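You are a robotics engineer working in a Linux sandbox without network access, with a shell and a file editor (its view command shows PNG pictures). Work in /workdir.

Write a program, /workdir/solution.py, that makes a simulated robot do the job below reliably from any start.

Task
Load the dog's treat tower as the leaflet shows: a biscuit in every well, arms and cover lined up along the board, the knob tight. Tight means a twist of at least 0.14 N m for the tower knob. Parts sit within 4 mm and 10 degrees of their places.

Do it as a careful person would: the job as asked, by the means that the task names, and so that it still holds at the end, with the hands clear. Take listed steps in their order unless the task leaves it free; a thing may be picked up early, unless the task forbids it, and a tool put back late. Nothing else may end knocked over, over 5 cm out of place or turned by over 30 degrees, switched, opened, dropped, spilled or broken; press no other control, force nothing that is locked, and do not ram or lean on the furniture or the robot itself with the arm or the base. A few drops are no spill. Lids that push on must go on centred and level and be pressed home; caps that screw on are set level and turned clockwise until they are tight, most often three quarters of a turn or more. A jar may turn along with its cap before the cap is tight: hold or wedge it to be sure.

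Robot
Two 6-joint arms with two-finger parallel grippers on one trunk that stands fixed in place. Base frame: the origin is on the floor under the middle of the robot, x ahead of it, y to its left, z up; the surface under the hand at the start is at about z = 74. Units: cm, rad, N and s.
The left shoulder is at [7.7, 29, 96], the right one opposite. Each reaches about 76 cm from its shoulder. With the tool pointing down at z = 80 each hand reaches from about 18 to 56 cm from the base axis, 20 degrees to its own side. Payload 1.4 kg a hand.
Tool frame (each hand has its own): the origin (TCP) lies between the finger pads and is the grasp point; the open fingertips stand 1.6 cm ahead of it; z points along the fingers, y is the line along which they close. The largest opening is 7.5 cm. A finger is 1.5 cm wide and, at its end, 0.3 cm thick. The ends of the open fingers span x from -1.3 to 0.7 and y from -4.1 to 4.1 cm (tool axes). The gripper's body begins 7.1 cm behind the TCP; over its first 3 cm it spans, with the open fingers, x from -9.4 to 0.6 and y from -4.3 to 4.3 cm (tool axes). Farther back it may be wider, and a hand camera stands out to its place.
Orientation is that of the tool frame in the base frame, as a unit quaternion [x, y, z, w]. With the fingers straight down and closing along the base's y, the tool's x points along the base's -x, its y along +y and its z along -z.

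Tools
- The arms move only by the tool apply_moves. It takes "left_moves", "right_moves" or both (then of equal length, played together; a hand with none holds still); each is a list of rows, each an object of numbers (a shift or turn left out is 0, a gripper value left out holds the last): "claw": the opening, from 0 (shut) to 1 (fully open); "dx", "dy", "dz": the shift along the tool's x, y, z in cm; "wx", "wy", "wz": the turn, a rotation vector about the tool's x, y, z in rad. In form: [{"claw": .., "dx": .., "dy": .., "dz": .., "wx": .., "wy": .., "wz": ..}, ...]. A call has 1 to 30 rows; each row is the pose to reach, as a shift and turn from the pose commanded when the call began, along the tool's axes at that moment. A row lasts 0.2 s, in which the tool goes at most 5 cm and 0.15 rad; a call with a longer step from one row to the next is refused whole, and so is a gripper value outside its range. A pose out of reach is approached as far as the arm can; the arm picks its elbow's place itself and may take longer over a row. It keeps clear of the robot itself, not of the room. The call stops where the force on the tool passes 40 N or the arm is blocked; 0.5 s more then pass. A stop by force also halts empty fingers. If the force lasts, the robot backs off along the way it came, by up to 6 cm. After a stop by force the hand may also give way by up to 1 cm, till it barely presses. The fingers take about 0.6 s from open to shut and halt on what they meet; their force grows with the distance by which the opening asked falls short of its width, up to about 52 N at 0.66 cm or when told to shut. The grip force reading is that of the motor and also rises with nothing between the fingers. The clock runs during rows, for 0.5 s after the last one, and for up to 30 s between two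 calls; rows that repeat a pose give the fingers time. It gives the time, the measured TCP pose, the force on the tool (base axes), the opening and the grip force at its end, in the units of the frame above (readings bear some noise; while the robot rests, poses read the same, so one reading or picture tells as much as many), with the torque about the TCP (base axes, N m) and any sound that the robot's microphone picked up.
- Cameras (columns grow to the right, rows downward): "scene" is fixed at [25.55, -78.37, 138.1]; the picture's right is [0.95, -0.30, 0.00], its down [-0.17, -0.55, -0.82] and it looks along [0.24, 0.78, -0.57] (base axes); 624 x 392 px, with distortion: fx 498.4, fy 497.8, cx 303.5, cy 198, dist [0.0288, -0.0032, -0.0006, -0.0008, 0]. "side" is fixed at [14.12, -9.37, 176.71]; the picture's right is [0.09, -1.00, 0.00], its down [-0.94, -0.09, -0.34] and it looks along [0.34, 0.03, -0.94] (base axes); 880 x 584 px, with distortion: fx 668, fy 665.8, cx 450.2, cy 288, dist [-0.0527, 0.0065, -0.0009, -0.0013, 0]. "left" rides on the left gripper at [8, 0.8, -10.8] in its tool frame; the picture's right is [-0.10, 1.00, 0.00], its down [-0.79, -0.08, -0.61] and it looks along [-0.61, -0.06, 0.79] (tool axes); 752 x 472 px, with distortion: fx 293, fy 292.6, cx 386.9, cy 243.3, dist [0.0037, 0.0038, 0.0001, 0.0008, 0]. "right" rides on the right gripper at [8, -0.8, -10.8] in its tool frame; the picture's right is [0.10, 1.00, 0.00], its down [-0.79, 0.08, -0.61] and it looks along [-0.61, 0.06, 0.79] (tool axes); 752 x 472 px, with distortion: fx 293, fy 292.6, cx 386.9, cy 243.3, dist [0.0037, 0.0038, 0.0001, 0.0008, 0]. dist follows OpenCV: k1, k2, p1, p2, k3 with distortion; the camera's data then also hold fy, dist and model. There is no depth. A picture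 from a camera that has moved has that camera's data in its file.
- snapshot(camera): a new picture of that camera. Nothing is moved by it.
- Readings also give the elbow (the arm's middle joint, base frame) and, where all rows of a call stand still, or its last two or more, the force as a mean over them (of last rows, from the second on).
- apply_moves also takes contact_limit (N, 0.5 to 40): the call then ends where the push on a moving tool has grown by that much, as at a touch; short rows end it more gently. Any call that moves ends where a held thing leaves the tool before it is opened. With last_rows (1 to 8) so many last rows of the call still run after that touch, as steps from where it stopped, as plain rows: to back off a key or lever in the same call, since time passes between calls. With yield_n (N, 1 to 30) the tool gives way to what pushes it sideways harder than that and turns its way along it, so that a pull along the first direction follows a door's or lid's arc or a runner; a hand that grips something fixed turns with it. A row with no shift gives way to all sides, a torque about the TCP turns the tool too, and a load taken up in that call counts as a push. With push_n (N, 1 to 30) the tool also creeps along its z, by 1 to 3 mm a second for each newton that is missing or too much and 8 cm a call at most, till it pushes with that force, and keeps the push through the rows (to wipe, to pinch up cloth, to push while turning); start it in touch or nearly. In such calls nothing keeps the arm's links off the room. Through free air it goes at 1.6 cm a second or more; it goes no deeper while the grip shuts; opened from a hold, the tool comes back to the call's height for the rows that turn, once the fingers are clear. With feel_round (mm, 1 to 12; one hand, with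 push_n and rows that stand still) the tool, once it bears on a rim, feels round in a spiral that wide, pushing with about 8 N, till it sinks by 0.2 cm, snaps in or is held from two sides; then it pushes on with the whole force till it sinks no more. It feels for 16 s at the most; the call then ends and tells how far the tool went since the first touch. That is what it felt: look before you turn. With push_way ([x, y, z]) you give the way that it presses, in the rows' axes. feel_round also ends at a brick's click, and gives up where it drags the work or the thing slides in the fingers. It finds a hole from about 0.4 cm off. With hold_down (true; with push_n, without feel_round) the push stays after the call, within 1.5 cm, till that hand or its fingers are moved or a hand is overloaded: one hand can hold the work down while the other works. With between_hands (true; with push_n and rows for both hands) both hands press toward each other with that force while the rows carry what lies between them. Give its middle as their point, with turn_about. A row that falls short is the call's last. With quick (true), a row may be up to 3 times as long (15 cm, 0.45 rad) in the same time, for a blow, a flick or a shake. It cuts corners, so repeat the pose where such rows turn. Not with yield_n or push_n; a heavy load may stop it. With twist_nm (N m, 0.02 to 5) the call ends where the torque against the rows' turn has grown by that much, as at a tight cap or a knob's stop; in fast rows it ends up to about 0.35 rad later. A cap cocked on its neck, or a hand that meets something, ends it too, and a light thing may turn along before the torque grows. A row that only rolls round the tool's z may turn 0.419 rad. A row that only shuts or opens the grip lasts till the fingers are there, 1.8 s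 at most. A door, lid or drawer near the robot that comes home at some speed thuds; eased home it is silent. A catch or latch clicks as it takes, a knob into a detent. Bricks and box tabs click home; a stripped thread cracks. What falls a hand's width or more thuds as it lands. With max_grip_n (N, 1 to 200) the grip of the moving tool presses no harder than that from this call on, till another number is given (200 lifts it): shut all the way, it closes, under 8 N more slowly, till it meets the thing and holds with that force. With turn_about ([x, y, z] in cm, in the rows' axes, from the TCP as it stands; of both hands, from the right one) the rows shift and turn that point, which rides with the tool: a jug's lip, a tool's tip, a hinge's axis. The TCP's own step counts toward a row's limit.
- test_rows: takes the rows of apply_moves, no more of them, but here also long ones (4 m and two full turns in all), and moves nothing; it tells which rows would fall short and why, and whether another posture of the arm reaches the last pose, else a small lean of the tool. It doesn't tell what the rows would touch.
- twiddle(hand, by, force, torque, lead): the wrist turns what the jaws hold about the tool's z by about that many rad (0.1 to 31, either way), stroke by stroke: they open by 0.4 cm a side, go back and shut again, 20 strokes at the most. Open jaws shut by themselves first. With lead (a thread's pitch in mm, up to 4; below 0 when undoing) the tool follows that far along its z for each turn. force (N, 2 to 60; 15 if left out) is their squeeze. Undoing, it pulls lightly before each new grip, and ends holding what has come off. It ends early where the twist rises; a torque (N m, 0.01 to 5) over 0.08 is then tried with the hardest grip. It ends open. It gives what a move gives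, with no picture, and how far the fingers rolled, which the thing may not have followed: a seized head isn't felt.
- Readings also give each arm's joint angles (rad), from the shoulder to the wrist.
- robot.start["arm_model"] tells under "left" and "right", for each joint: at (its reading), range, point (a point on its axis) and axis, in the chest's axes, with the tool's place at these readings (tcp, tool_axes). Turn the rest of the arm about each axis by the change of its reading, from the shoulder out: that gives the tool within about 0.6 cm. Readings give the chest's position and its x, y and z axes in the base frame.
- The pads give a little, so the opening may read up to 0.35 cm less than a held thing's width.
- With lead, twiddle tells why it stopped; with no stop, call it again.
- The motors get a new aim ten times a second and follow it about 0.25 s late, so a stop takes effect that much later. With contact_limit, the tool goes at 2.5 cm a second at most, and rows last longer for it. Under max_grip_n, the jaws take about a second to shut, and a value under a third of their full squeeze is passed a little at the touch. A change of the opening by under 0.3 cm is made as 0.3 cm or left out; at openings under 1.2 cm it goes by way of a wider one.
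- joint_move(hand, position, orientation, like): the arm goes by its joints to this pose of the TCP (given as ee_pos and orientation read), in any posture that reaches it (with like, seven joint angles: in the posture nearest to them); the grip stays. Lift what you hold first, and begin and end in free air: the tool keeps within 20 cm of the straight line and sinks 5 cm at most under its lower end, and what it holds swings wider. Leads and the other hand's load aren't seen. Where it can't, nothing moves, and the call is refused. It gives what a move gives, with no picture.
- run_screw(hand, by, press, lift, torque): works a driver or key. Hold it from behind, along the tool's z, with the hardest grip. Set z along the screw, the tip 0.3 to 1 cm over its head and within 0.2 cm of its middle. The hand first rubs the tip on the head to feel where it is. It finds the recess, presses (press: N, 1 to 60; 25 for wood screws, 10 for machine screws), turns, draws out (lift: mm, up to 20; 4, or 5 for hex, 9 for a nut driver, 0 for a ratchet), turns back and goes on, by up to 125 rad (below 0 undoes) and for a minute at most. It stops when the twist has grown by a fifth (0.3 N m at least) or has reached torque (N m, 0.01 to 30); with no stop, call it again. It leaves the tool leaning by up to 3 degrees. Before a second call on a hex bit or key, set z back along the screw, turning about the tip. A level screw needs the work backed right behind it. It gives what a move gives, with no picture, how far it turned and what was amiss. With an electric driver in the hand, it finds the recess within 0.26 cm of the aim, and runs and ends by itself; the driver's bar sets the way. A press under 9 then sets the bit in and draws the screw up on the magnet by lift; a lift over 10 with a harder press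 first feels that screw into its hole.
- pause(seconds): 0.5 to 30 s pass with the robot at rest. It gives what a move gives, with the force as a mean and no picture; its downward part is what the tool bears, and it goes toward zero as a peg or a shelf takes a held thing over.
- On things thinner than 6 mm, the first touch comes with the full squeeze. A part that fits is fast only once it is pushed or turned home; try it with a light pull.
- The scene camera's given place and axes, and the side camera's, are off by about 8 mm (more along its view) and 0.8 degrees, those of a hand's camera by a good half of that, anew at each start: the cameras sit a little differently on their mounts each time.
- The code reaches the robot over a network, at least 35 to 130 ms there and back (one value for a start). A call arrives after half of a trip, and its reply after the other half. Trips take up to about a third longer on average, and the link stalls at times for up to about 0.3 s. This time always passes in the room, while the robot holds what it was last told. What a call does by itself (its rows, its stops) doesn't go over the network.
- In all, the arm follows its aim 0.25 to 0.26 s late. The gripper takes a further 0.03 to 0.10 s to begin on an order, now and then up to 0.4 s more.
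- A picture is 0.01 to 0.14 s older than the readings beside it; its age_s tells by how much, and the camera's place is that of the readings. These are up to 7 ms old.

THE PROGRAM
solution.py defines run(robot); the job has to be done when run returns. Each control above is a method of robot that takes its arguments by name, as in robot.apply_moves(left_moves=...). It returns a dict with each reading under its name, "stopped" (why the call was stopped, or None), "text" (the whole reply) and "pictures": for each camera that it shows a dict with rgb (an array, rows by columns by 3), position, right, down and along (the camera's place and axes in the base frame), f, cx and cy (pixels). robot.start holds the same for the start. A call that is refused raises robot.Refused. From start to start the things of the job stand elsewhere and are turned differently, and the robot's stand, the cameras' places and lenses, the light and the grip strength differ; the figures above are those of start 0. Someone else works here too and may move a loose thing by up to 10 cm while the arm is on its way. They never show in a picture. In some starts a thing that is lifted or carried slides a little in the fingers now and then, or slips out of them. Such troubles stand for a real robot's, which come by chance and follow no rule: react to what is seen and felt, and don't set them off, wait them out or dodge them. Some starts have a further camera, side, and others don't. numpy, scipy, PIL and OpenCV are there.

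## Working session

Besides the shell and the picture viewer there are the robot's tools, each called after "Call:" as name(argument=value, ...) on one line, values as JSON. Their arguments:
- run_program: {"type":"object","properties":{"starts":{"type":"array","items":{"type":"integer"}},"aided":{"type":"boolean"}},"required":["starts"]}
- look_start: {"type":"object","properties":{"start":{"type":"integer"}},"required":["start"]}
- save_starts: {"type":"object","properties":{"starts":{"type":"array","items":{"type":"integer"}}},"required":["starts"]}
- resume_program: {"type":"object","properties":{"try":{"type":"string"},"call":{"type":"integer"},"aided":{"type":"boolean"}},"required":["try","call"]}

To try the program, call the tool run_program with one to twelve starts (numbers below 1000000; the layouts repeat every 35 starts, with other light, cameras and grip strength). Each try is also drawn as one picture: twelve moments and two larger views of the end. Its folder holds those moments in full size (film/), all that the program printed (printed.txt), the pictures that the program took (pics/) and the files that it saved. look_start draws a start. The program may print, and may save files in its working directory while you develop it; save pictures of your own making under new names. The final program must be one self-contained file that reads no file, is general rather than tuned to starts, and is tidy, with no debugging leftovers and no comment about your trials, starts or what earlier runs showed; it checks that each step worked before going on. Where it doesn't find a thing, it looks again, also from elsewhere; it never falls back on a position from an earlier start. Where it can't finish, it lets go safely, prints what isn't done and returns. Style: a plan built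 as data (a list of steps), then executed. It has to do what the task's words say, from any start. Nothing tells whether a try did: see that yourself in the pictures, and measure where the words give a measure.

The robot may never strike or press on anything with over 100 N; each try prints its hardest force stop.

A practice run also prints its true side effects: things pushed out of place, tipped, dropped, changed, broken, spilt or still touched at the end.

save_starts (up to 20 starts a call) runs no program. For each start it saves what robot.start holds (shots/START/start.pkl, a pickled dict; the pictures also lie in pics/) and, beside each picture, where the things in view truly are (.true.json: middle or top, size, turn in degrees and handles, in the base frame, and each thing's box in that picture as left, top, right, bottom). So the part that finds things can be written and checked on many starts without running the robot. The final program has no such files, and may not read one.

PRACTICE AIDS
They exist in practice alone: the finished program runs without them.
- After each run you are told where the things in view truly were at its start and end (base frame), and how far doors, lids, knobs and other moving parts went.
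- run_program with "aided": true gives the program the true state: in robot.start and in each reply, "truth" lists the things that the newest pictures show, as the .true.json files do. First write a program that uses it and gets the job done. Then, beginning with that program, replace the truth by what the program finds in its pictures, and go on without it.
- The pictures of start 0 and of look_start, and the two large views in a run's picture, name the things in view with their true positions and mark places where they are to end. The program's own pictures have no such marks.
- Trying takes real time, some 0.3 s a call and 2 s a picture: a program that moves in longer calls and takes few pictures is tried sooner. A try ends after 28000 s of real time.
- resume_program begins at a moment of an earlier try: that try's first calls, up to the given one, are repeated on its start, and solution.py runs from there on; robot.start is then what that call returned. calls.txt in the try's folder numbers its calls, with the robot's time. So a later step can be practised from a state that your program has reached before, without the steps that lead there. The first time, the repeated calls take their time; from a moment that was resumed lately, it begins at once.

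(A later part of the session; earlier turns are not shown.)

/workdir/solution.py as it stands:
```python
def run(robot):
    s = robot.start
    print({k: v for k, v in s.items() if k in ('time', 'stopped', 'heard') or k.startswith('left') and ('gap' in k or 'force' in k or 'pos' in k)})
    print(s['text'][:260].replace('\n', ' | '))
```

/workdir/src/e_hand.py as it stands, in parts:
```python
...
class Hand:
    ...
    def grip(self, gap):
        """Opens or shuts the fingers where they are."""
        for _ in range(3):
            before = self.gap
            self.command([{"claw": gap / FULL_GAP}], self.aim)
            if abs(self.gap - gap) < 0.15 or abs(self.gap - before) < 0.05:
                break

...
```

Call:
resume_program(try="050_start10", call=67)

```text
start 10: the program ran to its end; ended at 142 s after 0 calls; force stops 0; side effects: none; picture: runs/052_start10/film.png
truly, at the start (base frame, cm): treat tower board middle [60.0, 1.4, 80.4], turned 91.0 degrees; blue swivel arm middle [62.4, -17.5, 75.2], turned 0.0 degrees; dog biscuit middle [44.5, -9.0, 74.7], turned 3.0 degrees; dog biscuit middle [36.3, -12.7, 74.7], turned 98.0 degrees; yellow swivel arm middle [60.0, 30.5, 75.2], turned 0.0 degrees; dog biscuit middle [54.5, 37.6, 74.7], turned -88.0 degrees; dog biscuit middle [39.6, -18.6, 74.7], turned 13.0 degrees; green swivel arm middle [68.1, -32.6, 75.2], turned 166.0 degrees; dog biscuit middle [42.7, 1.5, 74.7], turned 125.0 degrees; dog biscuit middle [40.7, 15.8, 74.7], turned -16.0 degrees; white swivel cover middle [59.1, 22.7, 74.7], turned 0.0 degrees; tower knob middle [41.5, -24.5, 75.2], turned 88.0 degrees
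truly, at the end (base frame, cm): treat tower board middle [60.0, 1.4, 80.4], turned 91.0 degrees; blue swivel arm middle [60.1, 1.3, 78.4], turned 90.0 degrees; dog biscuit middle [44.5, -9.0, 74.7], turned 3.0 degrees; dog biscuit middle [36.3, -12.7, 74.7], turned 98.0 degrees; yellow swivel arm middle [60.0, 30.5, 75.2], turned 0.0 degrees; dog biscuit middle [54.5, 37.6, 74.7], turned -88.0 degrees; dog biscuit middle [39.6, -18.6, 74.7], turned 13.0 degrees; green swivel arm middle [68.1, -32.6, 75.2], turned 166.0 degrees; dog biscuit middle [42.7, 1.5, 74.7], turned 125.0 degrees; dog biscuit middle [40.7, 15.8, 74.7], turned -16.0 degrees; white swivel cover middle [59.1, 22.7, 74.7], turned 0.0 degrees; tower knob middle [41.5, -24.5, 75.2], turned 88.0 degrees; scrap tray middle [53.0, -52.2, 75.1], turned -90.0 degrees; thumb nut middle [53.5, -70.0, 86.0], turned -90.0 degrees; stove fan head middle [51.7, -70.0, 83.0], turned -90.0 degrees
{'stopped': None, 'time': 142.2, 'left_ee_pos': [53.94, 37.63, 76.41], 'left_wrist_force': [-0.3, -0.3, -0.4], 'left_mean force': [0.17, 0.07, -0.22], 'left_finger_gap': 3.2, 'left_grip_force': 0.1}
time: 142.2 | left_ee_pos: [53.94, 37.63, 76.41] | left_orientation: [-0.006, 0.937, 0.01, 0.35] | left_wrist_force: [-0.3, -0.3, -0.4] | left_mean force: [0.17, 0.07, -0.22] | left_wrist_torque: [-0.01, 0.03, 0.01] | left_finger_gap: 3.2 | left_grip_force: 0.1 | left_joint a
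```

Call:
resume_program(try="050_start10", call=68)

```text
start 10: the program ran to its end; ended at 143 s after 0 calls; force stops 0; side effects: none; picture: runs/053_start10/film.png
truly, at the start (base frame, cm): treat tower board middle [60.0, 1.4, 80.4], turned 91.0 degrees; blue swivel arm middle [62.4, -17.5, 75.2], turned 0.0 degrees; dog biscuit middle [44.5, -9.0, 74.7], turned 3.0 degrees; dog biscuit middle [36.3, -12.7, 74.7], turned 98.0 degrees; yellow swivel arm middle [60.0, 30.5, 75.2], turned 0.0 degrees; dog biscuit middle [54.5, 37.6, 74.7], turned -88.0 degrees; dog biscuit middle [39.6, -18.6, 74.7], turned 13.0 degrees; green swivel arm middle [68.1, -32.6, 75.2], turned 166.0 degrees; dog biscuit middle [42.7, 1.5, 74.7], turned 125.0 degrees; dog biscuit middle [40.7, 15.8, 74.7], turned -16.0 degrees; white swivel cover middle [59.1, 22.7, 74.7], turned 0.0 degrees; tower knob middle [41.5, -24.5, 75.2], turned 88.0 degrees
truly, at the end (base frame, cm): treat tower board middle [60.0, 1.4, 80.4], turned 91.0 degrees; blue swivel arm middle [60.1, 1.3, 78.4], turned 90.0 degrees; dog biscuit middle [44.5, -9.0, 74.7], turned 3.0 degrees; dog biscuit middle [36.3, -12.7, 74.7], turned 98.0 degrees; yellow swivel arm middle [60.0, 30.5, 75.2], turned 0.0 degrees; dog biscuit middle [54.5, 37.6, 74.7], turned -88.0 degrees; dog biscuit middle [39.6, -18.6, 74.7], turned 13.0 degrees; green swivel arm middle [68.1, -32.6, 75.2], turned 166.0 degrees; dog biscuit middle [42.7, 1.5, 74.7], turned 125.0 degrees; dog biscuit middle [40.7, 15.8, 74.7], turned -16.0 degrees; white swivel cover middle [59.1, 22.7, 74.7], turned 0.0 degrees; tower knob middle [41.5, -24.5, 75.2], turned 88.0 degrees; scrap tray middle [53.0, -52.2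, 75.1], turned -90.0 degrees; thumb nut middle [53.5, -70.0, 86.0], turned -90.0 degrees; stove fan head middle [51.7, -70.0, 83.0], turned -90.0 degrees
{'stopped': None, 'time': 143.1, 'left_ee_pos': [53.94, 37.63, 76.41], 'left_wrist_force': [-0.3, -0.3, -0.4], 'left_mean force': [0.43, 0.12, -0.24], 'left_finger_gap': 3.2, 'left_grip_force': 0.1}
time: 143.1 | left_ee_pos: [53.94, 37.63, 76.41] | left_orientation: [-0.006, 0.937, 0.01, 0.35] | left_wrist_force: [-0.3, -0.3, -0.4] | left_mean force: [0.43, 0.12, -0.24] | left_wrist_torque: [-0.01, 0.03, 0.01] | left_finger_gap: 3.2 | left_grip_force: 0.1 | left_joint a
```

Call:
resume_program(try="050_start10", call=69)

```text
start 10: the program ran to its end; ended at 144 s after 0 calls; force stops 0; side effects: none; picture: runs/054_start10/film.png
truly, at the start (base frame, cm): treat tower board middle [60.0, 1.4, 80.4], turned 91.0 degrees; blue swivel arm middle [62.4, -17.5, 75.2], turned 0.0 degrees; dog biscuit middle [44.5, -9.0, 74.7], turned 3.0 degrees; dog biscuit middle [36.3, -12.7, 74.7], turned 98.0 degrees; yellow swivel arm middle [60.0, 30.5, 75.2], turned 0.0 degrees; dog biscuit middle [54.5, 37.6, 74.7], turned -88.0 degrees; dog biscuit middle [39.6, -18.6, 74.7], turned 13.0 degrees; green swivel arm middle [68.1, -32.6, 75.2], turned 166.0 degrees; dog biscuit middle [42.7, 1.5, 74.7], turned 125.0 degrees; dog biscuit middle [40.7, 15.8, 74.7], turned -16.0 degrees; white swivel cover middle [59.1, 22.7, 74.7], turned 0.0 degrees; tower knob middle [41.5, -24.5, 75.2], turned 88.0 degrees
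truly, at the end (base frame, cm): treat tower board middle [60.0, 1.4, 80.4], turned 91.0 degrees; blue swivel arm middle [60.1, 1.3, 78.4], turned 90.0 degrees; dog biscuit middle [44.5, -9.0, 74.7], turned 3.0 degrees; dog biscuit middle [36.3, -12.7, 74.7], turned 98.0 degrees; yellow swivel arm middle [60.0, 30.5, 75.2], turned 0.0 degrees; dog biscuit middle [54.5, 37.6, 74.7], turned -88.0 degrees; dog biscuit middle [39.6, -18.6, 74.7], turned 13.0 degrees; green swivel arm middle [68.1, -32.6, 75.2], turned 166.0 degrees; dog biscuit middle [42.7, 1.5, 74.7], turned 125.0 degrees; dog biscuit middle [40.7, 15.8, 74.7], turned -16.0 degrees; white swivel cover middle [59.1, 22.7, 74.7], turned 0.0 degrees; tower knob middle [41.5, -24.5, 75.2], turned 88.0 degrees; scrap tray middle [53.0, -52.2, 75.1], turned -90.0 degrees; thumb nut middle [53.5, -70.0, 86.0], turned -90.0 degrees; stove fan head middle [51.7, -70.0, 83.0], turned -90.0 degrees
{'stopped': None, 'time': 143.9, 'left_ee_pos': [53.94, 37.63, 76.41], 'left_wrist_force': [-0.3, -0.3, -0.4], 'left_mean force': [0.43, 0.12, -0.24], 'left_finger_gap': 3.2, 'left_grip_force': 0.1}
time: 143.9 | left_ee_pos: [53.94, 37.63, 76.41] | left_orientation: [-0.006, 0.937, 0.01, 0.35] | left_wrist_force: [-0.3, -0.3, -0.4] | left_mean force: [0.43, 0.12, -0.24] | left_wrist_torque: [-0.01, 0.03, 0.01] | left_finger_gap: 3.2 | left_grip_force: 0.1 | left_joint a
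```

```bash
cd /workdir; grep -n -B8 -A3 "crash" runs/037_start12/log.txt | cut -c1-170 | head -40; grep -l crash runs/*/log.txt
```

```text
22-  78   146  take biscuit left tilt 45 [49.86  9.46 74.  ]
23-  81   161  look 12 l d[-0.1  0.3 -0.3  0.6 -0.6 -0. ] biscu 0.81/27 0.2s
24-  83   163  look 13 l d[-0.   0.   0.  -0.2  0.3  0. ] biscu 0.81/32 0.4s
25-  83   163 TROUBLE the biscuit has been moved
26-  83   163   gap 4.96 None
27-  83   163  take biscuit left tilt 45 [43.56 11.9  74.  ]
28-  86   175  look 14 l d[ 0.1  0.1 -0.2  0.6 -0.4 -0. ] biscu 0.91/28 0.2s
29-  88   178  look 15 l d[-0.1 -0.1  0.   0.1  0.1 -0. ] biscu 0.80/25 0.6s
30:  97   189 SOUND heard crash
31- 104   195 TROUBLE the fingers missed the biscuit
32- 104   195   gap 4.98 0.1
33- 107   202  take biscuit left tilt 45 [43.38 12.02 74.  ]
runs/012_start4/log.txt
runs/013_start4/log.txt
runs/019_start4/log.txt
runs/022_start4/log.txt
runs/023_start4/log.txt
runs/025_start4/log.txt
runs/037_start12/log.txt
runs/050_start10/log.txt
runs/050_start26/log.txt
```

Call:
resume_program(try="050_start10", call=70)

```text
start 10: the program ran to its end; ended at 145 s after 0 calls; force stops 0; side effects: none; picture: runs/055_start10/film.png
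truly, at the start (base frame, cm): treat tower board middle [60.0, 1.4, 80.4], turned 91.0 degrees; blue swivel arm middle [62.4, -17.5, 75.2], turned 0.0 degrees; dog biscuit middle [44.5, -9.0, 74.7], turned 3.0 degrees; dog biscuit middle [36.3, -12.7, 74.7], turned 98.0 degrees; yellow swivel arm middle [60.0, 30.5, 75.2], turned 0.0 degrees; dog biscuit middle [54.5, 37.6, 74.7], turned -88.0 degrees; dog biscuit middle [39.6, -18.6, 74.7], turned 13.0 degrees; green swivel arm middle [68.1, -32.6, 75.2], turned 166.0 degrees; dog biscuit middle [42.7, 1.5, 74.7], turned 125.0 degrees; dog biscuit middle [40.7, 15.8, 74.7], turned -16.0 degrees; white swivel cover middle [59.1, 22.7, 74.7], turned 0.0 degrees; tower knob middle [41.5, -24.5, 75.2], turned 88.0 degrees
truly, at the end (base frame, cm): treat tower board middle [60.0, 1.4, 80.4], turned 91.0 degrees; blue swivel arm middle [60.1, 1.3, 78.4], turned 90.0 degrees; dog biscuit middle [44.5, -9.0, 74.7], turned 3.0 degrees; dog biscuit middle [36.3, -12.7, 74.7], turned 98.0 degrees; yellow swivel arm middle [60.0, 30.5, 75.2], turned 0.0 degrees; dog biscuit middle [54.5, 37.6, 74.7], turned -88.0 degrees; dog biscuit middle [39.6, -18.6, 74.7], turned 13.0 degrees; green swivel arm middle [68.1, -32.6, 75.2], turned 166.0 degrees; dog biscuit middle [42.7, 1.5, 74.7], turned 125.0 degrees; dog biscuit middle [40.7, 15.8, 74.7], turned -16.0 degrees; white swivel cover middle [59.1, 22.7, 74.7], turned 0.0 degrees; tower knob middle [41.5, -24.5, 75.2], turned 88.0 degrees; scrap tray middle [53.0, -52.2, 75.1], turned -90.0 degrees; thumb nut middle [53.5, -70.0, 86.0], turned -90.0 degrees; stove fan head middle [51.7, -70.0, 83.0], turned -90.0 degrees
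{'stopped': None, 'time': 144.9, 'left_ee_pos': [53.94, 37.64, 76.41], 'left_wrist_force': [-0.3, -0.3, -0.4], 'left_mean force': [0.4, 0.1, -0.23], 'left_finger_gap': 4.99, 'left_grip_force': 0.1}
time: 144.9 | left_ee_pos: [53.94, 37.64, 76.41] | left_orientation: [-0.006, 0.937, 0.01, 0.35] | left_wrist_force: [-0.3, -0.3, -0.4] | left_mean force: [0.4, 0.1, -0.23] | left_wrist_torque: [-0.01, 0.03, 0.01] | left_finger_gap: 4.99 | left_grip_force: 0.1 | left_joint an
```

```bash
cd /workdir; awk '$1>=60 && $1<=92' runs/050_start10/log.txt | cut -c1-200; cat dev/g1.py dev/g2.py dev/g3.py | cut -c1-220; ls runs/040_start12
```

```text
  60   124  look 11 r d[-0.   0.   0.1  0.2  0.3  0.1] board 0.81/115 blue  0.75/135 yaw -0.8/-1 0.1s
  60   124 STEP fill blue arm 1
  60   124  take biscuit left tilt 40 [54.74 37.6  74.  ]
  63   137  look 12 l d[ 0.  -0.3 -0.  -0.8 -0.1  0.3] biscu 0.95/29 0.1s
  65   140  look 13 l d[-0.1  0.1  0.   0.2  0.  -0.1] biscu 0.87/27 0.1s
  70   145 TROUBLE the fingers missed the biscuit
  70   145   gap 4.99 0.2
  71   151 SOUND heard crash
  80   162  locate biscuit 5 from [54.77 37.63 74.  ] to False None 0.37
  90   178  locate biscuit 10 from [54.77 37.63 74.  ] to False None 0.20
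  90   178  take biscuit left tilt 40 [40.9  15.92 74.  ]
  92   186  look 14 l d[-0.2  0.2 -0.1  0.4 -0.6 -0.1] biscu 0.96/28 0.1s
def run(robot):
    rng=np.random.default_rng(0); out=[]; x=4.0
    def g(x):
        r=robot.apply_moves(left_moves=[{"claw":x/FULL_GAP}]); out.append((x,r['left_finger_gap'],r['left_grip_force'],r['time']))
    g(x)
    for i in range(420):
        d=rng.choice([-1,1])*(rng.uniform(0.28,0.7) if i<200 else rng.uniform(0.0,1.2))
        if not 2.4<x+d<5: d=-d
        x=round(x+d,3); g(x)
    np.savetxt('grip.txt',out,fmt='%.3f')
def go(S,R):
    rng=np.random.default_rng(0); out=[]
    b=S.parts['knob']; _,(hand,grip,yaw,gap)=best_carry(S,b,None)
    def g(x):
        r=R.r.apply_moves(**{hand.side+'_moves':[{"claw":x/FULL_GAP}]}); out.append((x,r[hand.side+'_finger_gap'],r[hand.side+'_grip_force'],r['time'],bool(r['stopped']),r[hand.side+'_ee_pos'][2]))
    b.face(yaw+yaw_of(b.pose))
    for _ in range(2):
        try:
            travel(S,hand,above(hand,b.pose@grip,6.0),5.5); check(S,hand,b)
            hand.move(shifted(b.pose@grip,0.2*UP),free=False,pace=2.0); check(S,hand,b); hand.settle(b.pose@grip); break
        except Trouble: pass
    for i in range(170):
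        g(7.5 if i%10==0 else round(rng.uniform(4.6,4.9),2)); g(round(rng.uniform(4.18,4.35),2)); g(round(rng.uniform(3.78,4.02),2))
    g(5.5)
    np.savetxt('grip.txt',out,fmt='%.3f')
def go(S,R):
    rng=np.random.default_rng(0); out=[]
    b=S.parts['knob']; _,(hand,grip,yaw,gap)=best_carry(S,b,None)
    def g(x):
        r=R.r.apply_moves(**{hand.side+'_moves':[{"claw":x/FULL_GAP}]}); out.append((x,r[hand.side+'_finger_gap'],r[hand.side+'_grip_force'],r['time'],bool(r['stopped']),r[hand.side+'_ee_pos'][2]))
    b.face(yaw+yaw_of(b.pose))
    for _ in range(2):
        try:
            travel(S,hand,above(hand,b.pose@grip,6.0),5.5); check(S,hand,b)
            hand.move(shifted(b.pose@grip,0.2*UP),free=False,pace=2.0); check(S,hand,b); hand.settle(b.pose@grip); break
        except Trouble: pass
    for i in range(130):
        try: hand.grip(4.0-rng.choice([0.0,0.25,0.4,0.7])); hand.grip(round(rng.uniform(4.9,5.5),2))
        except Trouble: hand.grip(5.3)
        c=_ST['calls']; st=0; log=[]
        def command(m,*a,**k): Hand.command(hand,m,*a,**k); log.append((round(m[0]['claw']*7.5,2),hand.gap))
        hand.command=command
        try: hand.grip_lightly(4.0)
        except Trouble: st=1
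        del hand.command
        f=hand.squeeze; R.pause(seconds=1.0); hand.read(_ST['last'])
        say('T',f,hand.squeeze,st,log)
    hand.grip(5.5)
calls.txt
film.png
grip.txt
log.txt
looks
printed.txt
solution.py
start.pkl
```

```bash
cd /workdir; python - <<'E'
import numpy as np
np.set_printoptions(precision=3,suppress=True,linewidth=150)
d=np.loadtxt('runs/038_start12/grip.txt')
rows=[]
for i in range(1,len(d)):
    x,g,f,t=d[i]; px,pg,_,pt=d[i-1]
    if 0.12<abs(x-pg)<0.33: rows.append((x-pg,x-px,g-pg,pg,t-pt, pg-px, d[i-1,1]-d[i-2,1]))
rows=np.array(rows); rows=rows[np.argsort(rows[:,0])]
print('ask-meas ask-prevask moved from dur prev_err prevmove'); print(rows)
E
grep -h -B1 -A0 "  gap 2\.\|  gap 3\.[0-4]" runs/04[26]*/log.txt runs/050*/log.txt | grep gap | awk '{print $4, $5}' | sort -k2 -n | tr '\n' ';'
```

```text
ask-meas ask-prevask moved from dur prev_err prevmove
[[-0.325 -0.319 -0.3    3.5    0.7    0.006 -1.11 ]
 [-0.324 -0.298 -0.31   3.81   0.7    0.026  1.   ]
 [-0.322 -0.316 -0.31   4.2    1.3    0.006 -0.59 ]
 [-0.32  -0.277 -0.3    3.6    1.2    0.043  0.9  ]
 [-0.315 -0.336 -0.31   3.4    1.2   -0.021 -0.9  ]
 [-0.315 -0.283 -0.31   3.81   1.3    0.032 -0.7  ]
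 [-0.314 -0.339 -0.29   4.69   0.7   -0.025  0.39 ]
 [-0.308 -0.363 -0.29   2.99   1.2   -0.055 -0.61 ]
 [-0.302 -0.308 -0.3    3.5    0.7   -0.006 -0.6  ]
 [-0.299 -0.333 -0.29   4.     0.8   -0.034  0.29 ]
 [-0.299 -0.298 -0.29   4.     0.7    0.001  0.7  ]
 [-0.295 -0.272 -0.31   3.81   1.2    0.023  0.41 ]
 [-0.288 -0.26  -0.31   2.81   0.8    0.028 -0.59 ]
 [-0.286 -0.296 -0.28   4.79   0.8   -0.01   0.69 ]
 [-0.28  -0.278 -0.28   4.79   1.3    0.002  0.49 ]
 [-0.278 -0.28  -0.3    3.6    1.3   -0.002  0.4  ]
 [-0.275 -0.26  -0.28   4.79   1.2    0.015  0.9  ]
 [-0.269 -0.306 -0.3    2.7    1.2   -0.037 -0.5  ]
 [-0.266 -0.23  -0.29   3.89   1.2    0.036 -0.62 ]
 [-0.261 -0.292 -0.31   2.81   1.2   -0.031 -0.49 ]
 [-0.252 -0.388 -0.31   2.91   1.2   -0.136  0.   ]
 [-0.235 -0.23  -0.29   3.89   1.2    0.005 -0.9  ]
 [-0.231 -0.219 -0.31   3.71   0.7    0.012  0.62 ]
 [-0.23  -0.187 -0.31   5.     1.2    0.043  0.31 ]
 [-0.229 -0.234 -0.31   3.71   0.8   -0.005 -0.59 ]
 [-0.221 -0.205 -0.31   2.81   1.2    0.016 -1.19 ]
 [-0.152 -0.197  0.     2.7    0.8   -0.045 -0.7  ]
 [-0.146 -0.229  0.     4.51   0.7   -0.083  0.   ]
 [-0.145 -0.195  0.     3.09   0.8   -0.05  -1.11 ]
 [ 0.136  0.157  0.     2.91   0.8    0.021 -0.69 ]
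 [ 0.141  0.164  0.     3.4    0.7    0.023 -0.8  ]
 [ 0.148  0.177  0.     3.81   0.8    0.029 -0.88 ]
 [ 0.157  0.132  0.     4.     0.7   -0.025  0.91 ]
 [ 0.196  0.141  0.29   3.6    0.8   -0.055 -0.29 ]
 [ 0.197  0.092  0.31   4.79   0.7   -0.105  0.   ]
 [ 0.205  0.196  0.31   3.89   0.8   -0.009 -0.72 ]
 [ 0.205  0.204  0.28   4.51   1.2   -0.001  0.7  ]
 [ 0.214  0.239  0.31   4.3    0.8    0.025 -0.39 ]
 [ 0.221  0.243  0.31   4.2    0.7    0.022  0.6  ]
 [ 0.234  0.239  0.3    4.     0.7    0.005  0.29 ]
 [ 0.236  0.21   0.3    4.     0.8   -0.026 -0.51 ]
 [ 0.236  0.198  0.29   2.7    1.2   -0.038 -0.5  ]
 [ 0.26   0.267  0.29   3.71   1.3    0.007  0.72 ]
 [ 0.263  0.287  0.31   2.99   1.2    0.024 -0.41 ]
 [ 0.263  0.215  0.3    3.3    1.3   -0.048 -1.   ]
 [ 0.267  0.31   0.31   4.69   0.8    0.043  0.59 ]
 [ 0.267  0.281  0.31   3.89   0.7    0.014 -0.62 ]
 [ 0.27   0.317  0.31   4.2    0.8    0.047 -0.49 ]
 [ 0.284  0.343  0.29   2.91   1.3    0.059  0.41 ]
 [ 0.285  0.311  0.29   3.71   1.3    0.026 -0.98 ]
 [ 0.289  0.267  0.31   2.5    1.2   -0.022 -0.31 ]
 [ 0.29   0.297  0.29   4.4    1.3    0.007  0.4  ]
 [ 0.295  0.334  0.29   3.71   1.2    0.039 -0.59 ]
 [ 0.296  0.286  0.31   4.69   1.3   -0.01   0.69 ]
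 [ 0.3    0.307  0.31   4.69   1.2    0.007  0.69 ]
 [ 0.308  0.314  0.28   2.81   1.2    0.006 -1.19 ]
 [ 0.308  0.349  0.31   4.2    0.7    0.041  0.49 ]
 [ 0.313  0.423  0.31   3.4    0.7    0.11   0.   ]
 [ 0.314  0.337  0.29   4.4    0.8    0.023 -0.39 ]
 [ 0.314  0.302  0.31   3.09   0.8   -0.012  0.39 ]
 [ 0.315  0.31   0.3    4.     0.8   -0.005  0.29 ]
 [ 0.322  0.338  0.29   2.7    1.3    0.016 -0.6  ]
 [ 0.322  0.318  0.29   2.91   1.3   -0.004 -0.39 ]
 [ 0.323  0.332  0.31   2.6    1.2    0.009 -0.39 ]
 [ 0.324  0.353  0.29   3.71   1.2    0.029  1.01 ]
 [ 0.329  0.378  0.3    3.2    1.2    0.049 -0.4  ]]
2.97 0.0;3.04 0.0;2.99 0.2;2.93 1.1;2.94 1.3;2.92 1.4;2.93 1.4;2.92 1.5;2.94 1.5;2.94 1.7;2.96 1.7;2.92 1.8;2.92 1.8;2.94 1.8;2.94 1.8;2.93 1.9;2.94 1.9;2.92 2.0;2.93 2.0;2.94 2.0;2.94 2.0;2.94 2.0;2.94 2.0;2.92 2.1;2.93 2.1;2.93 2.1;2.93 2.1;2.94 2.1;2.94 2.1;2.91 2.2;2.93 2.2;2.93 2.2;2.94 2.2;2.94 2.2;2.94 2.2;2.92 2.3;2.94 2.3;2.93 2.4;2.93 2.4;2.94 2.4;2.94 2.4;2.95 2.4;2.95 2.4;2.96 2.4;2.91 2.5;2.94 2.5;2.94 2.5;2.94 2.5;2.92 2.6;2.94 2.6;2.94 2.6;2.94 2.6;2.92 2.7;2.94 2.7;2.94 2.7;2.94 2.7;2.94 2.7;2.94 2.7;2.94 2.7;2.94 2.7;2.97 2.7;2.93 2.8;2.94 2.8;2.95 2.8;2.92 2.9;2.95 2.9;2.96 2.9;2.96 2.9;2.96 2.9;2.97 2.9;2.92 3.0;2.94 3.0;2.95 3.0;2.97 3.0;2.91 3.1;2.92 3.1;2.96 3.1;2.96 3.1;2.94 3.2;2.94 3.3;2.91 3.4;2.93 3.4;2.93 3.4;2.93 3.4;2.94 3.4;2.96 3.4;2.92 3.5;2.92 3.5;2.94 3.5;2.96 3.5;2.92 3.6;2.94 3.6;2.93 3.7;2.93 3.7;2.96 3.7;2.92 3.8;2.92 3.8;2.92 3.8;2.94 3.8;2.94 3.8;2.91 3.9;2.92 3.9;2.92 3.9;2.94 3.9;2.94 3.9;2.91 4.0;2.94 4.0;2.9 4.1;2.92 4.1;2.92 4.1;2.93 4.1;2.94 4.1;2.9 4.2;2.92 4.3;2.94 4.3;2.94 4.3;2.91 4.4;2.92 4.4;2.92 4.4;2.92 4.4;2.93 4.4;2.93 4.4;2.94 4.4;2.92 4.5;2.94 4.5;2.94 4.6;2.94 4.6;2.91 4.7;2.94 4.7;2.94 4.7;2.92 4.9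;2.92 4.9;2.94 4.9;2.92 5.0;2.92 5.1;2.92 5.2;2.93 5.2;2.91 5.3;2.91 5.3;2.91 5.5;2.92 5.5;2.94 5.5;2.92 5.6;2.94 5.7;2.94 5.8;2.91 5.9;2.94 5.9;2.93 6.1;
```

```bash
cd /workdir; python - <<'E'
import numpy as np
np.set_printoptions(precision=2,suppress=True,linewidth=150,threshold=10000)
d=np.loadtxt('runs/040_start12/grip.txt')
dt=np.r_[0,np.diff(d[:,3])]
x=np.c_[d[:,0],d[:,1],d[:,2],dt][:510].reshape(-1,12)
print(x[:60][:,[0,1,3,4,5,6,7,8,9,10,11]])
d=np.loadtxt('runs/038_start12/grip.txt')
print(np.unique(d[:,1]))
E
```

```text
[[ 7.5   7.46  0.    4.29  4.27  0.    0.9   3.84  3.86 56.6   1.8 ]
 [ 4.61  4.66  1.    4.18  4.17  0.    0.7   3.98  4.17  0.2   0.7 ]
 [ 4.87  4.86  1.    4.28  4.27  0.    0.7   3.96  3.98  0.4   1.2 ]
 [ 4.76  4.78  1.2   4.34  4.37  0.    0.9   3.98  3.98  0.    1.3 ]
 [ 4.6   4.57  0.7   4.33  4.27  0.    1.2   3.79  3.89 16.1   1.2 ]
 [ 4.82  4.79  0.9   4.21  4.18  0.1   1.    3.99  3.94  3.1   0.7 ]
 [ 4.76  4.74  0.9   4.23  4.25  0.1   0.8   3.88  3.94  5.3   1.2 ]
 [ 4.61  4.64  0.9   4.2   4.23  0.1   0.8   3.94  3.96  1.6   1.2 ]
 [ 4.79  4.76  1.    4.28  4.27  0.1   0.9   3.87  3.86 55.9   1.2 ]
 [ 4.9   4.86  1.    4.35  4.35  0.    0.9   3.94  3.98  0.8   5.6 ]
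 [ 7.5   7.46  0.9   4.29  4.27  0.1   0.9   3.95  3.98  0.2   1.3 ]
 [ 4.72  4.67  0.7   4.2   4.17  0.1   0.9   3.95  3.94  4.5   1.3 ]
 [ 4.76  4.74  0.9   4.23  4.23  0.1   1.    3.9   3.86 54.6   1.2 ]
 [ 4.87  4.86  0.9   4.34  4.35  0.1   0.8   3.87  3.86 55.3   1.2 ]
 [ 4.77  4.76  0.9   4.23  4.27  0.    1.    3.92  3.98  0.7   1.2 ]
 [ 4.7   4.67  0.9   4.25  4.27  0.1   1.    3.99  3.98  0.1   1.4 ]
 [ 4.67  4.67  0.8   4.29  4.27  0.1   1.2   3.8   3.89 15.4   0.8 ]
 [ 4.85  4.9   0.7   4.31  4.28  0.2   0.9   3.84  3.93  7.    1.  ]
 [ 4.86  4.83  0.7   4.19  4.22  0.    0.9   3.86  3.93  5.7   0.8 ]
 [ 4.65  4.62  0.9   4.26  4.23  0.    1.3   3.97  3.96  1.8   1.2 ]
 [ 7.5   7.46  0.9   4.22  4.27  0.1   1.    3.79  3.89 16.1   0.9 ]
 [ 4.72  4.69  1.    4.21  4.18  0.1   0.7   3.8   3.89 15.5   1.2 ]
 [ 4.77  4.79  0.8   4.23  4.18  0.    0.9   3.94  3.94  3.1   1.2 ]
 [ 4.66  4.66  0.8   4.34  4.35  0.1   1.2   3.87  3.93  5.3   0.8 ]
 [ 4.63  4.62  0.9   4.29  4.33  0.    1.3   4.    4.03  0.1   0.7 ]
 [ 4.73  4.73  0.9   4.34  4.33  0.    1.3   3.9   3.86 54.9   0.7 ]
 [ 4.73  4.76  0.9   4.29  4.27  0.    0.8   4.02  3.98  0.8   1.2 ]
 [ 4.88  4.86  1.4   4.26  4.27  0.    0.9   3.96  3.98  0.3   1.3 ]
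 [ 4.75  4.78  0.7   4.27  4.27  0.1   0.9   3.97  3.98  0.2   1.3 ]
 [ 4.72  4.67  0.7   4.3   4.27  0.1   1.2   3.95  3.98  0.    0.8 ]
 [ 7.5   7.46  0.9   4.34  4.37  0.1   1.    3.81  3.93  8.1   0.7 ]
 [ 4.82  4.83  0.9   4.34  4.32  0.1   0.9   4.01  4.01  0.    1.2 ]
 [ 4.6   4.62  0.9   4.33  4.32  0.    0.8   4.02  4.01  0.    0.7 ]
 [ 4.89  4.91  0.8   4.21  4.22  0.    0.9   4.01  3.94  2.1   0.8 ]
 [ 4.87  4.85  0.7   4.32  4.35  0.    0.9   3.9   3.93  4.7   1.  ]
 [ 4.67  4.62  0.9   4.32  4.33  0.1   1.2   4.    4.03  0.    0.8 ]
 [ 4.68  4.62  0.8   4.27  4.23  0.1   1.2   3.89  3.86 54.6   1.1 ]
 [ 4.88  4.86  1.    4.19  4.17  0.    0.7   3.96  3.93  4.7   1.2 ]
 [ 4.78  4.73  0.8   4.18  4.13  0.    0.9   3.95  3.93  5.6   0.8 ]
 [ 4.6   4.62  0.9   4.31  4.33  0.    1.2   3.9   3.86 54.4   1.2 ]
 [ 7.5   7.46  1.1   4.34  4.35  0.1   1.    3.8   3.91  8.4   0.9 ]
 [ 4.85  4.81  0.9   4.19  4.22  0.    1.    3.86  3.84 55.3   1.2 ]
 [ 4.73  4.74  1.    4.34  4.35  0.    0.9   3.91  3.84 54.4   1.2 ]
 [ 4.68  4.66  1.1   4.22  4.25  0.1   0.9   3.99  3.98  0.4   0.8 ]
 [ 4.67  4.67  0.7   4.2   4.17  0.1   0.9   3.85  3.86 55.9   0.8 ]
 [ 4.78  4.74  0.9   4.27  4.25  0.1   0.8   3.97  3.98  0.9   0.7 ]
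 [ 4.77  4.78  0.9   4.23  4.27  0.    0.8   3.88  3.84 55.4   1.1 ]
 [ 4.85  4.85  0.9   4.29  4.25  0.1   0.8   4.01  3.96  0.2   1.2 ]
 [ 4.71  4.66  0.9   4.27  4.27  0.    0.8   3.92  3.98  0.2   1.2 ]
 [ 4.85  4.86  0.8   4.2   4.17  0.    0.7   3.88  3.84 55.2   1.2 ]
 [ 7.5   7.45  1.    4.33  4.35  0.1   0.9   3.79  3.91  8.9   0.7 ]
 [ 4.85  4.81  1.    4.25  4.22  0.1   0.9   3.98  3.94  1.8   1.3 ]
 [ 4.6   4.56  0.7   4.24  4.25  0.2   1.2   3.8   3.89 15.    1.2 ]
 [ 4.8   4.79  0.9   4.23  4.18  0.1   0.9   3.95  3.94  3.2   0.8 ]
 [ 4.88  4.85  0.9   4.2   4.23  0.    0.8   3.99  3.96  1.2   1.2 ]
 [ 4.62  4.66  0.9   4.24  4.27  0.    0.8   3.88  3.84 55.3   1.1 ]
 [ 4.75  4.74  1.    4.35  4.35  0.    0.7   3.97  3.96  0.8   1.2 ]
 [ 4.69  4.66  1.    4.23  4.27  0.1   1.3   3.99  3.98  0.3   1.2 ]
 [ 4.86  4.86  1.    4.27  4.27  0.1   0.9   3.86  3.84 55.6   1.2 ]
 [ 4.9   4.85  1.    4.23  4.25  0.1   0.9   3.82  3.89 11.9   1.6 ]]
[2.4  2.5  2.6  2.7  2.81 2.91 2.99 3.09 3.2  3.3  3.4  3.5  3.6  3.71 3.81 3.89 4.   4.1  4.2  4.3  4.4  4.51 4.61 4.69 4.79 4.9  5.   5.1 ]
```

```bash
cd /workdir; grep -l max_grip runs/*/solution.py | cut -d/ -f2 | tr '\n' ' '; echo; for r in 013 014 015 022 023 024 025; do echo "=== $r"; awk '/^def go\(/,0' runs/${r}_start4/solution.py | head -24 | cut -c1-230; tail -n 14 runs/${r}_start4/log.txt | cut -c1-170; done 2>&1 | head -190
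```

```text
010_start0 011_start14 011_start19 011_start23 011_start27 011_start3 011_start31 011_start6 011_start7 012_start1 012_start2 012_start4 012_start5 013_start4 014_start4 015_start4 016_start1 017_start2 018_start2 019_start1 019_start4 019_start5 019_start8 020_start8 021_start8 022_start4 023_start4 024_start4 025_start4 026_start1 026_start19 026_start4 026_start8 027_start4 028_start4 029_start4 030_start4 031_start4 032_start4 033_start4 034_start4 035_start4 036_start4 037_start0 037_start12 037_start15 037_start2 037_start27 037_start4 037_start6 037_start8 038_start12 039_start12 040_start12 
=== 013
def go(S,R):
    _ST['verbose']=1
    B=sorted(S.biscuits,key=lambda b:-b.place[1])
    for b,(first,ask,force) in zip(B,[(3.4,2.7,4),(3.4,0,4),(5.0,0,4),(3.4,0,7),(3.4,2.85,200),(3.4,None,200)]):
        hand=S.hands[int(b.place[1]<0)]; grip=pinch((-0.3,0,0.45),np.radians(30)); b.face(hand.outward(b.place))
        _ST['verbose']=0
        travel(S,hand,above(hand,b.pose@grip,4),5.0); S.look(hand,b)
        hand.move(b.pose@grip,pace=2); hand.settle(b.pose@grip,across=.15,height=.15)
        say('TEST',first,ask,force,twist(hand.tool.pose,b.pose@grip)); _ST['verbose']=1
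        mv=lambda g,**k: R.apply_moves(**{hand.side+'_moves':[{'claw':g/7.5}]},**k)
        mv(first,max_grip_n=200)
        if ask is None:
            for g in (3.0,2.7,2.4,2.1): mv(g)
        else:
            mv(ask,max_grip_n=force); mv(ask); mv(ask)
        mv(5.0,max_grip_n=200); _ST['verbose']=0
        hand.gap=5.0; rise(hand,4)

def run(robot):
    import base64, zlib
    st, _ST['calls'], start = _pk.loads(zlib.decompress(base64.b64decode("eJzVWXs8VFv7dxvpftPtdBFHkk45naOkMmtHbKUoup10jgbbXDIzGjOig1SU2AjT1ale3U7S9aQSmjVUpxNREooKTS9NKSrdCL89e+9xOUn6fPrj9+4/mr2f9TzP+j7Pdz1rPUuhOtuLDDXIJ1hqiuuKOVwB
    _pk.dump(start, open('start.pkl', 'wb'))
    R = _Robot(robot); R.start = start
    S = _ST['S'] = Scene(R); _restore(S, st)
 128   228 SOUND heard crash
 129   228     apply 1 gap 2.9 grip 0.1 z 77.73 F [0.2, -0.2, 0.7]
 130   229     apply 1 gap 2.9 grip 0.0 z 77.73 F [0.1, -0.5, -0.3]
 131   230     apply 1 gap 5.0 grip 0.0 z 77.73 F [0.1, 0.1, -0.6]
 134   238  look 6 r d[ 0.  -0.4  0.   0.1 -0.4 -0.1] biscu 0.88/29 0.2s
 140   247 TEST 3.4 None 200 [-0.07 -0.06  0.04 -0.   -0.   -0.  ]
 141   248     apply 1 gap 3.39 grip 0.1 z 76.21 F [-0.7, -0.9, 0.1]
 142   249     apply 1 gap 2.97 grip 0.2 z 76.26 F [-1.4, -1.0, 0.2]
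 143   250     apply 1 gap 2.9 grip 15.5 z 76.26 F [-1.1, -0.4, -0.8]
 144   251     apply 1 gap 2.27 grip 0.0 z 76.27 F [-1.6, -1.0, -0.3]
 144   251 STOP stopped in row 1 (right hand): the held thing left the tool; the commanded pose is now the measured one
 144   251 SOUND heard crash
 145   252     apply 1 gap 2.03 grip 0.6 z 76.26 F [0.3, 0.2, 0.1]
 146   253     apply 1 gap 5.0 grip 0.0 z 76.26 F [-0.4, 0.4, 0.7]
=== 014
def go(S,R):
    hand=S.hands[0]; b=min(S.biscuits,key=lambda b:length(b.place[:2]-(29.8,13.1)))
    grip=pinch((-0.3,0,0.45),np.radians(30)); b.face(hand.outward(b.place))
    travel(S,hand,above(hand,b.pose@grip,9),5.0)
    def rows(Ts):
        out=[]
        for T in Ts:
            st=inverse(hand.aim)@hand.chain.forward(hand.angles(T))
            out.append(dict(zip(("dx","dy","dz","wx","wy","wz"),np.r_[st[:3,3],turn_vector(st[:3,:3])].tolist())))
        return out
    Ts=[shifted(b.pose@grip,UP*z) for z in (8,6,4,2,0)]
    r=R.r.test_rows(left_moves=rows(Ts)); say(list(r)); say(r['text']); say([hand.angles(T) for T in Ts],hand.chain.low,hand.chain.high)
    hand.move(Ts[-1],pace=2); say(_ST['last']['text'])
    R.snapshot(camera='scene')

def run(robot):
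    import base64, zlib
    st, _ST['calls'], start = _pk.loads(zlib.decompress(base64.b64decode("eJzVWXs8VFv7dxvpftPtdBFHkk45naOkMmtHbKUoup10jgbbXDIzGjOig1SU2AjT1ale3U7S9aQSmjVUpxNREooKTS9NKSrdCL89e+9xOUn6fPrj9+4/mr2f9TzP+j7Pdz1rPUuhOtuLDDXIJ1hqiuuKOVwB
    _pk.dump(start, open('start.pkl', 'wb'))
    R = _Robot(robot); R.start = start
    S = _ST['S'] = Scene(R); _restore(S, st)
    go(S, R)
left_joint angles: [0.641, -0.012, 0.0, 2.618, -0.017, 1.618, 0.113]
left_elbow: [7.3, 28.99, 122.41]
left hand out of reach, approached as far as the arm can: row 5 (row 5: the arm would meet the robot's body; short by 1.5 cm and 0.0 rad)
right_ee_pos: [31.77, -36.03, 100.3]
right_orientation: [0.0, 0.995, -0.009, 0.097]
right_wrist_force: [-0.6, 1.5, -0.8]
right_wrist_torque: [0.0, 0.0, -0.02]
right_finger_gap: 7.49
right_grip_force: 0.0
right_joint angles: [-0.211, -0.04, 0.0, 1.758, 1.232, 1.546, -0.209]
right_elbow: [6.91, -30.21, 122.4]
left joints allow a turn about the tool's z of: [1.745, 0.0]
chest position: [0.01, 0.03, 96.02]
chest axes: [[1.0, 0.0, 0.0], [0.0, 1.0, 0.0], [0.0, 0.0, 1.0]]
=== 015
def go(S,R):
    import re
    rng=np.random.default_rng(1); OUT=[]
    for h in S.hands: park(h)
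    for hand in S.hands:
        fly(hand,tool_pose((36,20*hand.sign,97),0,0.3),5.0)
        def rows(Ts):
            out=[]
            for T in Ts:
                st=inverse(hand.aim)@T
                out.append(dict(zip(("dx","dy","dz","wx","wy","wz"),np.r_[st[:3,3],turn_vector(st[:3,:3])].tolist())))
            return out
        n=0
        while n<(420 if hand.sign>0 else 120):
            p=np.array([rng.uniform(21,42),rng.uniform(-15,50)*hand.sign,76.0]); yaw=hand.outward(p)+rng.uniform(-1.3,1.3); tilt=np.radians(rng.uniform(10,50))
            T=tool_pose(p,yaw,tilt); zs=np.arange(17,-0.1,-1.0); Ts=[shifted(T,UP*z) for z in zs]
            if min(hand.chain.room(hand.chain.solve(t)) for t in Ts[::4]+[T])<0.02 or carry(T,(8,0,-11))[0]>27: continue
            n+=1; r=R.r.test_rows(**{hand.side+'_moves':rows(Ts)})
            OUT.append((hand.side,Ts,r['text']))
        park(hand)
    _pk.dump(OUT,open('body.pkl','wb'))

def run(robot):
    import base64, zlib
=== 022
def go(S,R):
    hand=S.hands[0]; rng=np.random.default_rng(0)
    bs=sorted(S.biscuits,key=lambda b:length(b.place[:2]-(38.8,25.4)))[:4]
    tests=[([3.4,2.7],4),([3.35,3.05,2.75],4),([0],2),([2.65],4)]
    for b,(gaps,force) in zip(bs,tests):
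        grip=pinch((-0.3,0,0.45),np.radians(25))
        c,how=best_pick(S,hand,b,grip,b.pose)
        if how is None: say('skip',b.place); continue
        b.face(how[0]+yaw_of(b.pose))
        try:
            travel(S,hand,above(hand,b.pose@grip,6.0),5.0); check(S,hand,b)
            hand.move(shifted(b.pose@grip,0.2*UP),free=False,pace=2.0); check(S,hand,b)
            for k in range(10):
                if k%2==0:
                    if k: check(S,hand,b)
                    hand.settle(b.pose@pose((0,rng.uniform(-.25,.25),0))@grip,across=0.15,height=0.15,tries=3)
                out=[]; off=carry(inverse(hand.tool.pose),b.place+UP*.7)
                for g in gaps:
                    hand.command([{"claw":g/FULL_GAP}],hand.aim,max_grip_n=force); out.append((hand.gap,_ST['last']['left_grip_force']))
                say('TEST',gaps,force,k,off,out)
                hand.grip(5.0)
        except Trouble as e:
            say('broke?',gaps,force); hand.grip(5.0)

 144   244  look 10 l d[ 0.   0.  -0.1  0.3 -0.4 -0. ] biscu 0.87/29 0.2s
 146   247 TEST [0] 2 0 [ 0.34 -0.17  1.58] [(2.9, 4.7)]
 148   250 TEST [0] 2 1 [ 0.34 -0.16  1.58] [(2.94, 1.0)]
 150   251  look 11 l d[-0.1 -0.   0.   0.2  0.1  0. ] biscu 0.92/29 0.2s
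 151   254 STOP stopped in row 1 (left hand): the force on the tool passed its limit at 325 N (the readings are from after the stop); the commanded pose is now the measur
 151   254 SOUND heard crash
 151   254 TROUBLE stopped in row 1 (left hand): the force on the tool passed its limit at 325 N (the readings are from after the stop); the commanded pose is now the mea
 151   254 broke? [0] 2
 154   261  look 12 l d[-0.1  0.  -0.1  0.7 -0.5 -0.2] biscu 0.87/27 0.2s
 156   264  look 13 l d[-0.   0.1 -0.  -0.  -0.   0.1] biscu 0.90/29 0.5s
 160   271 STOP stopped in row 1 (left hand): the held thing left the tool; the commanded pose is now the measured one
 160   271 SOUND heard crash
 160   271 TROUBLE stopped in row 1 (left hand): the held thing left the tool; the commanded pose is now the measured one
 160   271 broke? [2.65] 4
=== 023
def go(S,R):
    hand=S.hands[0]; rng=np.random.default_rng(0)
    bs=sorted(S.biscuits,key=lambda b:length(b.place[:2]-(38.8,25.4)))[:4]
    for b,tl in zip(bs,(25,25,40,30)):
        grip=pinch((-0.3,0,0.45),np.radians(tl))
        c,how=best_pick(S,hand,b,grip,b.pose)
        if how is None: say('skip',b.place); continue
        b.face(how[0]+yaw_of(b.pose))
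        try:
            travel(S,hand,above(hand,b.pose@grip,6.0),5.0); check(S,hand,b)
            hand.move(shifted(b.pose@grip,0.2*UP),free=False,pace=2.0); check(S,hand,b)
            for k in range(10):
                if k%2==0:
                    if k: check(S,hand,b)
                    hand.settle(b.pose@pose((0,rng.uniform(-.2,.2),0))@grip,across=0.15,height=0.15,tries=3)
                out=[]; off=carry(inverse(hand.tool.pose),b.place+UP*.7)
                for g in (3.7,3.2,2.87,2.87):
                    hand.command([{"claw":g/FULL_GAP}],hand.aim,max_grip_n=4); out.append((hand.gap,_ST['last']['left_grip_force']))
                say('TEST',tl,k,off,out)
                hand.grip(5.0)
        except Trouble as e:
            say('trouble'); hand.grip(5.0); return

def run(robot):
 158   241 TEST 25 2 [ 0.25 -0.02  1.59] [(3.74, 0.2), (3.11, 0.1), (2.9, 8.7), (2.9, 8.2)]
 163   246 TEST 25 3 [ 0.25 -0.02  1.59] [(3.81, 0.1), (3.22, 0.1), (2.94, 4.8), (2.94, 4.5)]
 165   247  look 10 l d[ 0. -0. -0.  0.  0. -0.] biscu 0.85/29 0.2s
 169   252 TEST 25 4 [ 0.25 -0.02  1.59] [(3.53, 0.0), (3.22, 0.2), (2.94, 5.3), (2.94, 4.6)]
 174   258 TEST 25 5 [ 0.25 -0.02  1.59] [(3.53, 0.1), (3.22, 0.1), (2.94, 5.4), (2.94, 5.0)]
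 176   259  look 11 l d[ 0.  0.  0. -0.  0. -0.] biscu 0.87/29 0.2s
 180   264 TEST 25 6 [ 0.25 -0.02  1.6 ] [(3.53, 0.0), (3.22, 0.1), (2.94, 4.3), (2.94, 5.0)]
 185   269 TEST 25 7 [ 0.25 -0.02  1.6 ] [(3.53, 0.1), (3.22, 0.0), (2.94, 5.6), (2.94, 4.9)]
 187   270  look 12 l d[ 0.  0.  0.  0.  0. -0.] biscu 0.87/29 0.2s
 193   277 TEST 25 8 [ 0.35 -0.23  1.56] [(3.74, 0.0), (3.11, 0.0), (2.9, 8.5), (2.9, 8.7)]
 197   282 STOP stopped in row 1 (left hand): the force on the tool passed its limit at 492 N (the readings are from after the stop); the commanded pose is now the measur
 197   282 SOUND heard crash
 197   282 TROUBLE stopped in row 1 (left hand): the force on the tool passed its limit at 492 N (the readings are from after the stop); the commanded pose is now the mea
 197   282 trouble
=== 024
def go(S,R):
    hand=S.hands[0]
    def g(gaps,force=200,move=0):
        t=_ST['t']
        rows=[{"claw":x/FULL_GAP,"dz":move*(i%2)} for i,x in enumerate(np.atleast_1d(gaps).tolist())]
        hand.command(rows,hand.aim,max_grip_n=force)
        return '%.2f>%.2f/%.1fN/%.1fs'%(np.atleast_1d(gaps)[-1],hand.gap,_ST['last']['left_grip_force'],_ST['t']-t)
    say('free steps',*[g(x) for x in (5,3.6,3.3,3.0,3.3,2.96,3.27,2.93,3.24,2.9)])
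    say('small',*[g(x) for x in (4.0,3.95,3.9,3.85,3.8,3.75,3.7,3.6,3.5,3.3,3.1,2.9)])
    say('ramps',g(4.0),g(np.linspace(4,3.8,11)),g(4.5),g(4.0),g(np.linspace(4,3.55,11)),g(4.5),g(4.0),g(np.linspace(4,3.8,11),move=0.01),g(4.5),g(4.0),g(np.linspace(4,3.55,11),move=0.01))
```

```bash
cd /workdir; python - <<'E'
import numpy as np
np.set_printoptions(precision=2,suppress=True,linewidth=200,threshold=10000)
d=np.loadtxt('runs/040_start12/grip.txt')[:510].reshape(-1,3,6)
ask,start,f=d[:,2,0],d[:,1,1],d[:,2,2]
for a in np.unique(ask): print(a, ' '.join('%.2f:%.0f'%(s,x) for s,x in sorted(zip(start[ask==a],f[ask==a]))))
E
cat > solution.py <<'E'
def run(robot):
    def g(l, r):
        o = robot.apply_moves(left_moves=[{"claw": l / 7.5}], right_moves=[{"claw": r / 7.5}])
        return [o['left_finger_gap'], o['right_finger_gap']]
    out = []
    for at in (3.2, 3.2, 4.2):
        g(5.0, 5.0); s = g(at, at); th = [None, None]
        for k in range(8, 32):
            n = g(s[0] - k / 100, s[1] - k / 100)
            th = [t or (k if x < y - 0.05 else None) for t, x, y in zip(th, n, s)]
            if all(th): break
        out.append((s, th, n))
    print(out)
E
```

```text
3.78 4.27:15
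3.79 4.27:16 4.27:16 4.35:9
3.8 4.17:8 4.18:16 4.18:22 4.23:12 4.23:12 4.23:22 4.25:15 4.27:15 4.28:15 4.28:22 4.32:8 4.33:14 4.33:22 4.35:8 4.35:8 4.35:8 4.35:14
3.81 4.25:12 4.35:57 4.37:8
3.82 4.25:12 4.27:7 4.32:22
3.83 4.18:7 4.22:55 4.23:56 4.27:56 4.28:56 4.30:7
3.84 4.25:56 4.27:57 4.28:7 4.30:7
3.85 4.17:56 4.33:56
3.86 4.17:55 4.20:55 4.22:6 4.22:55 4.22:56 4.27:56 4.33:5 4.35:55
3.87 4.23:5 4.25:4 4.27:56 4.32:55 4.35:3 4.35:5 4.35:55
3.88 4.17:55 4.22:55 4.23:4 4.23:4 4.25:5 4.27:53 4.27:55 4.27:55 4.28:55 4.35:4
3.89 4.23:13 4.23:55 4.25:4 4.27:4 4.30:2 4.39:3
3.9 4.23:1 4.23:13 4.23:55 4.27:3 4.33:13 4.33:54 4.33:55 4.35:5 4.35:54
3.91 4.23:1 4.25:0 4.33:0 4.33:1 4.35:54
3.92 4.23:0 4.23:0 4.25:0 4.27:0 4.27:0 4.27:0 4.27:1 4.30:2 4.32:2 4.35:0 4.35:0 4.39:3
3.93 4.22:1 4.23:1 4.30:2 4.32:1 4.32:2
3.94 4.18:3 4.23:1 4.23:2 4.23:2 4.35:1
3.95 4.13:6 4.15:4 4.17:4 4.17:5 4.18:3 4.20:2 4.23:1 4.27:0 4.27:0 4.32:2
3.96 4.17:5 4.18:3 4.22:1 4.23:1 4.25:0 4.27:0 4.27:0 4.35:0
3.97 4.18:3 4.22:2 4.23:2 4.25:1 4.27:0 4.28:0 4.30:0 4.30:0 4.33:1 4.35:1 4.35:1
3.98 4.17:0 4.20:3 4.22:2 4.23:1 4.25:0 4.27:0 4.32:0 4.33:1 4.35:1 4.37:0
3.99 4.18:2 4.18:3 4.23:1 4.23:1 4.25:0 4.27:0 4.27:0 4.32:0
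4.0 4.23:1 4.25:1 4.30:0 4.32:0 4.33:0 4.33:0 4.35:0
4.01 4.22:2 4.23:1 4.25:0 4.25:0 4.32:0
4.02 4.20:0 4.22:2 4.25:1 4.27:1 4.32:0
```

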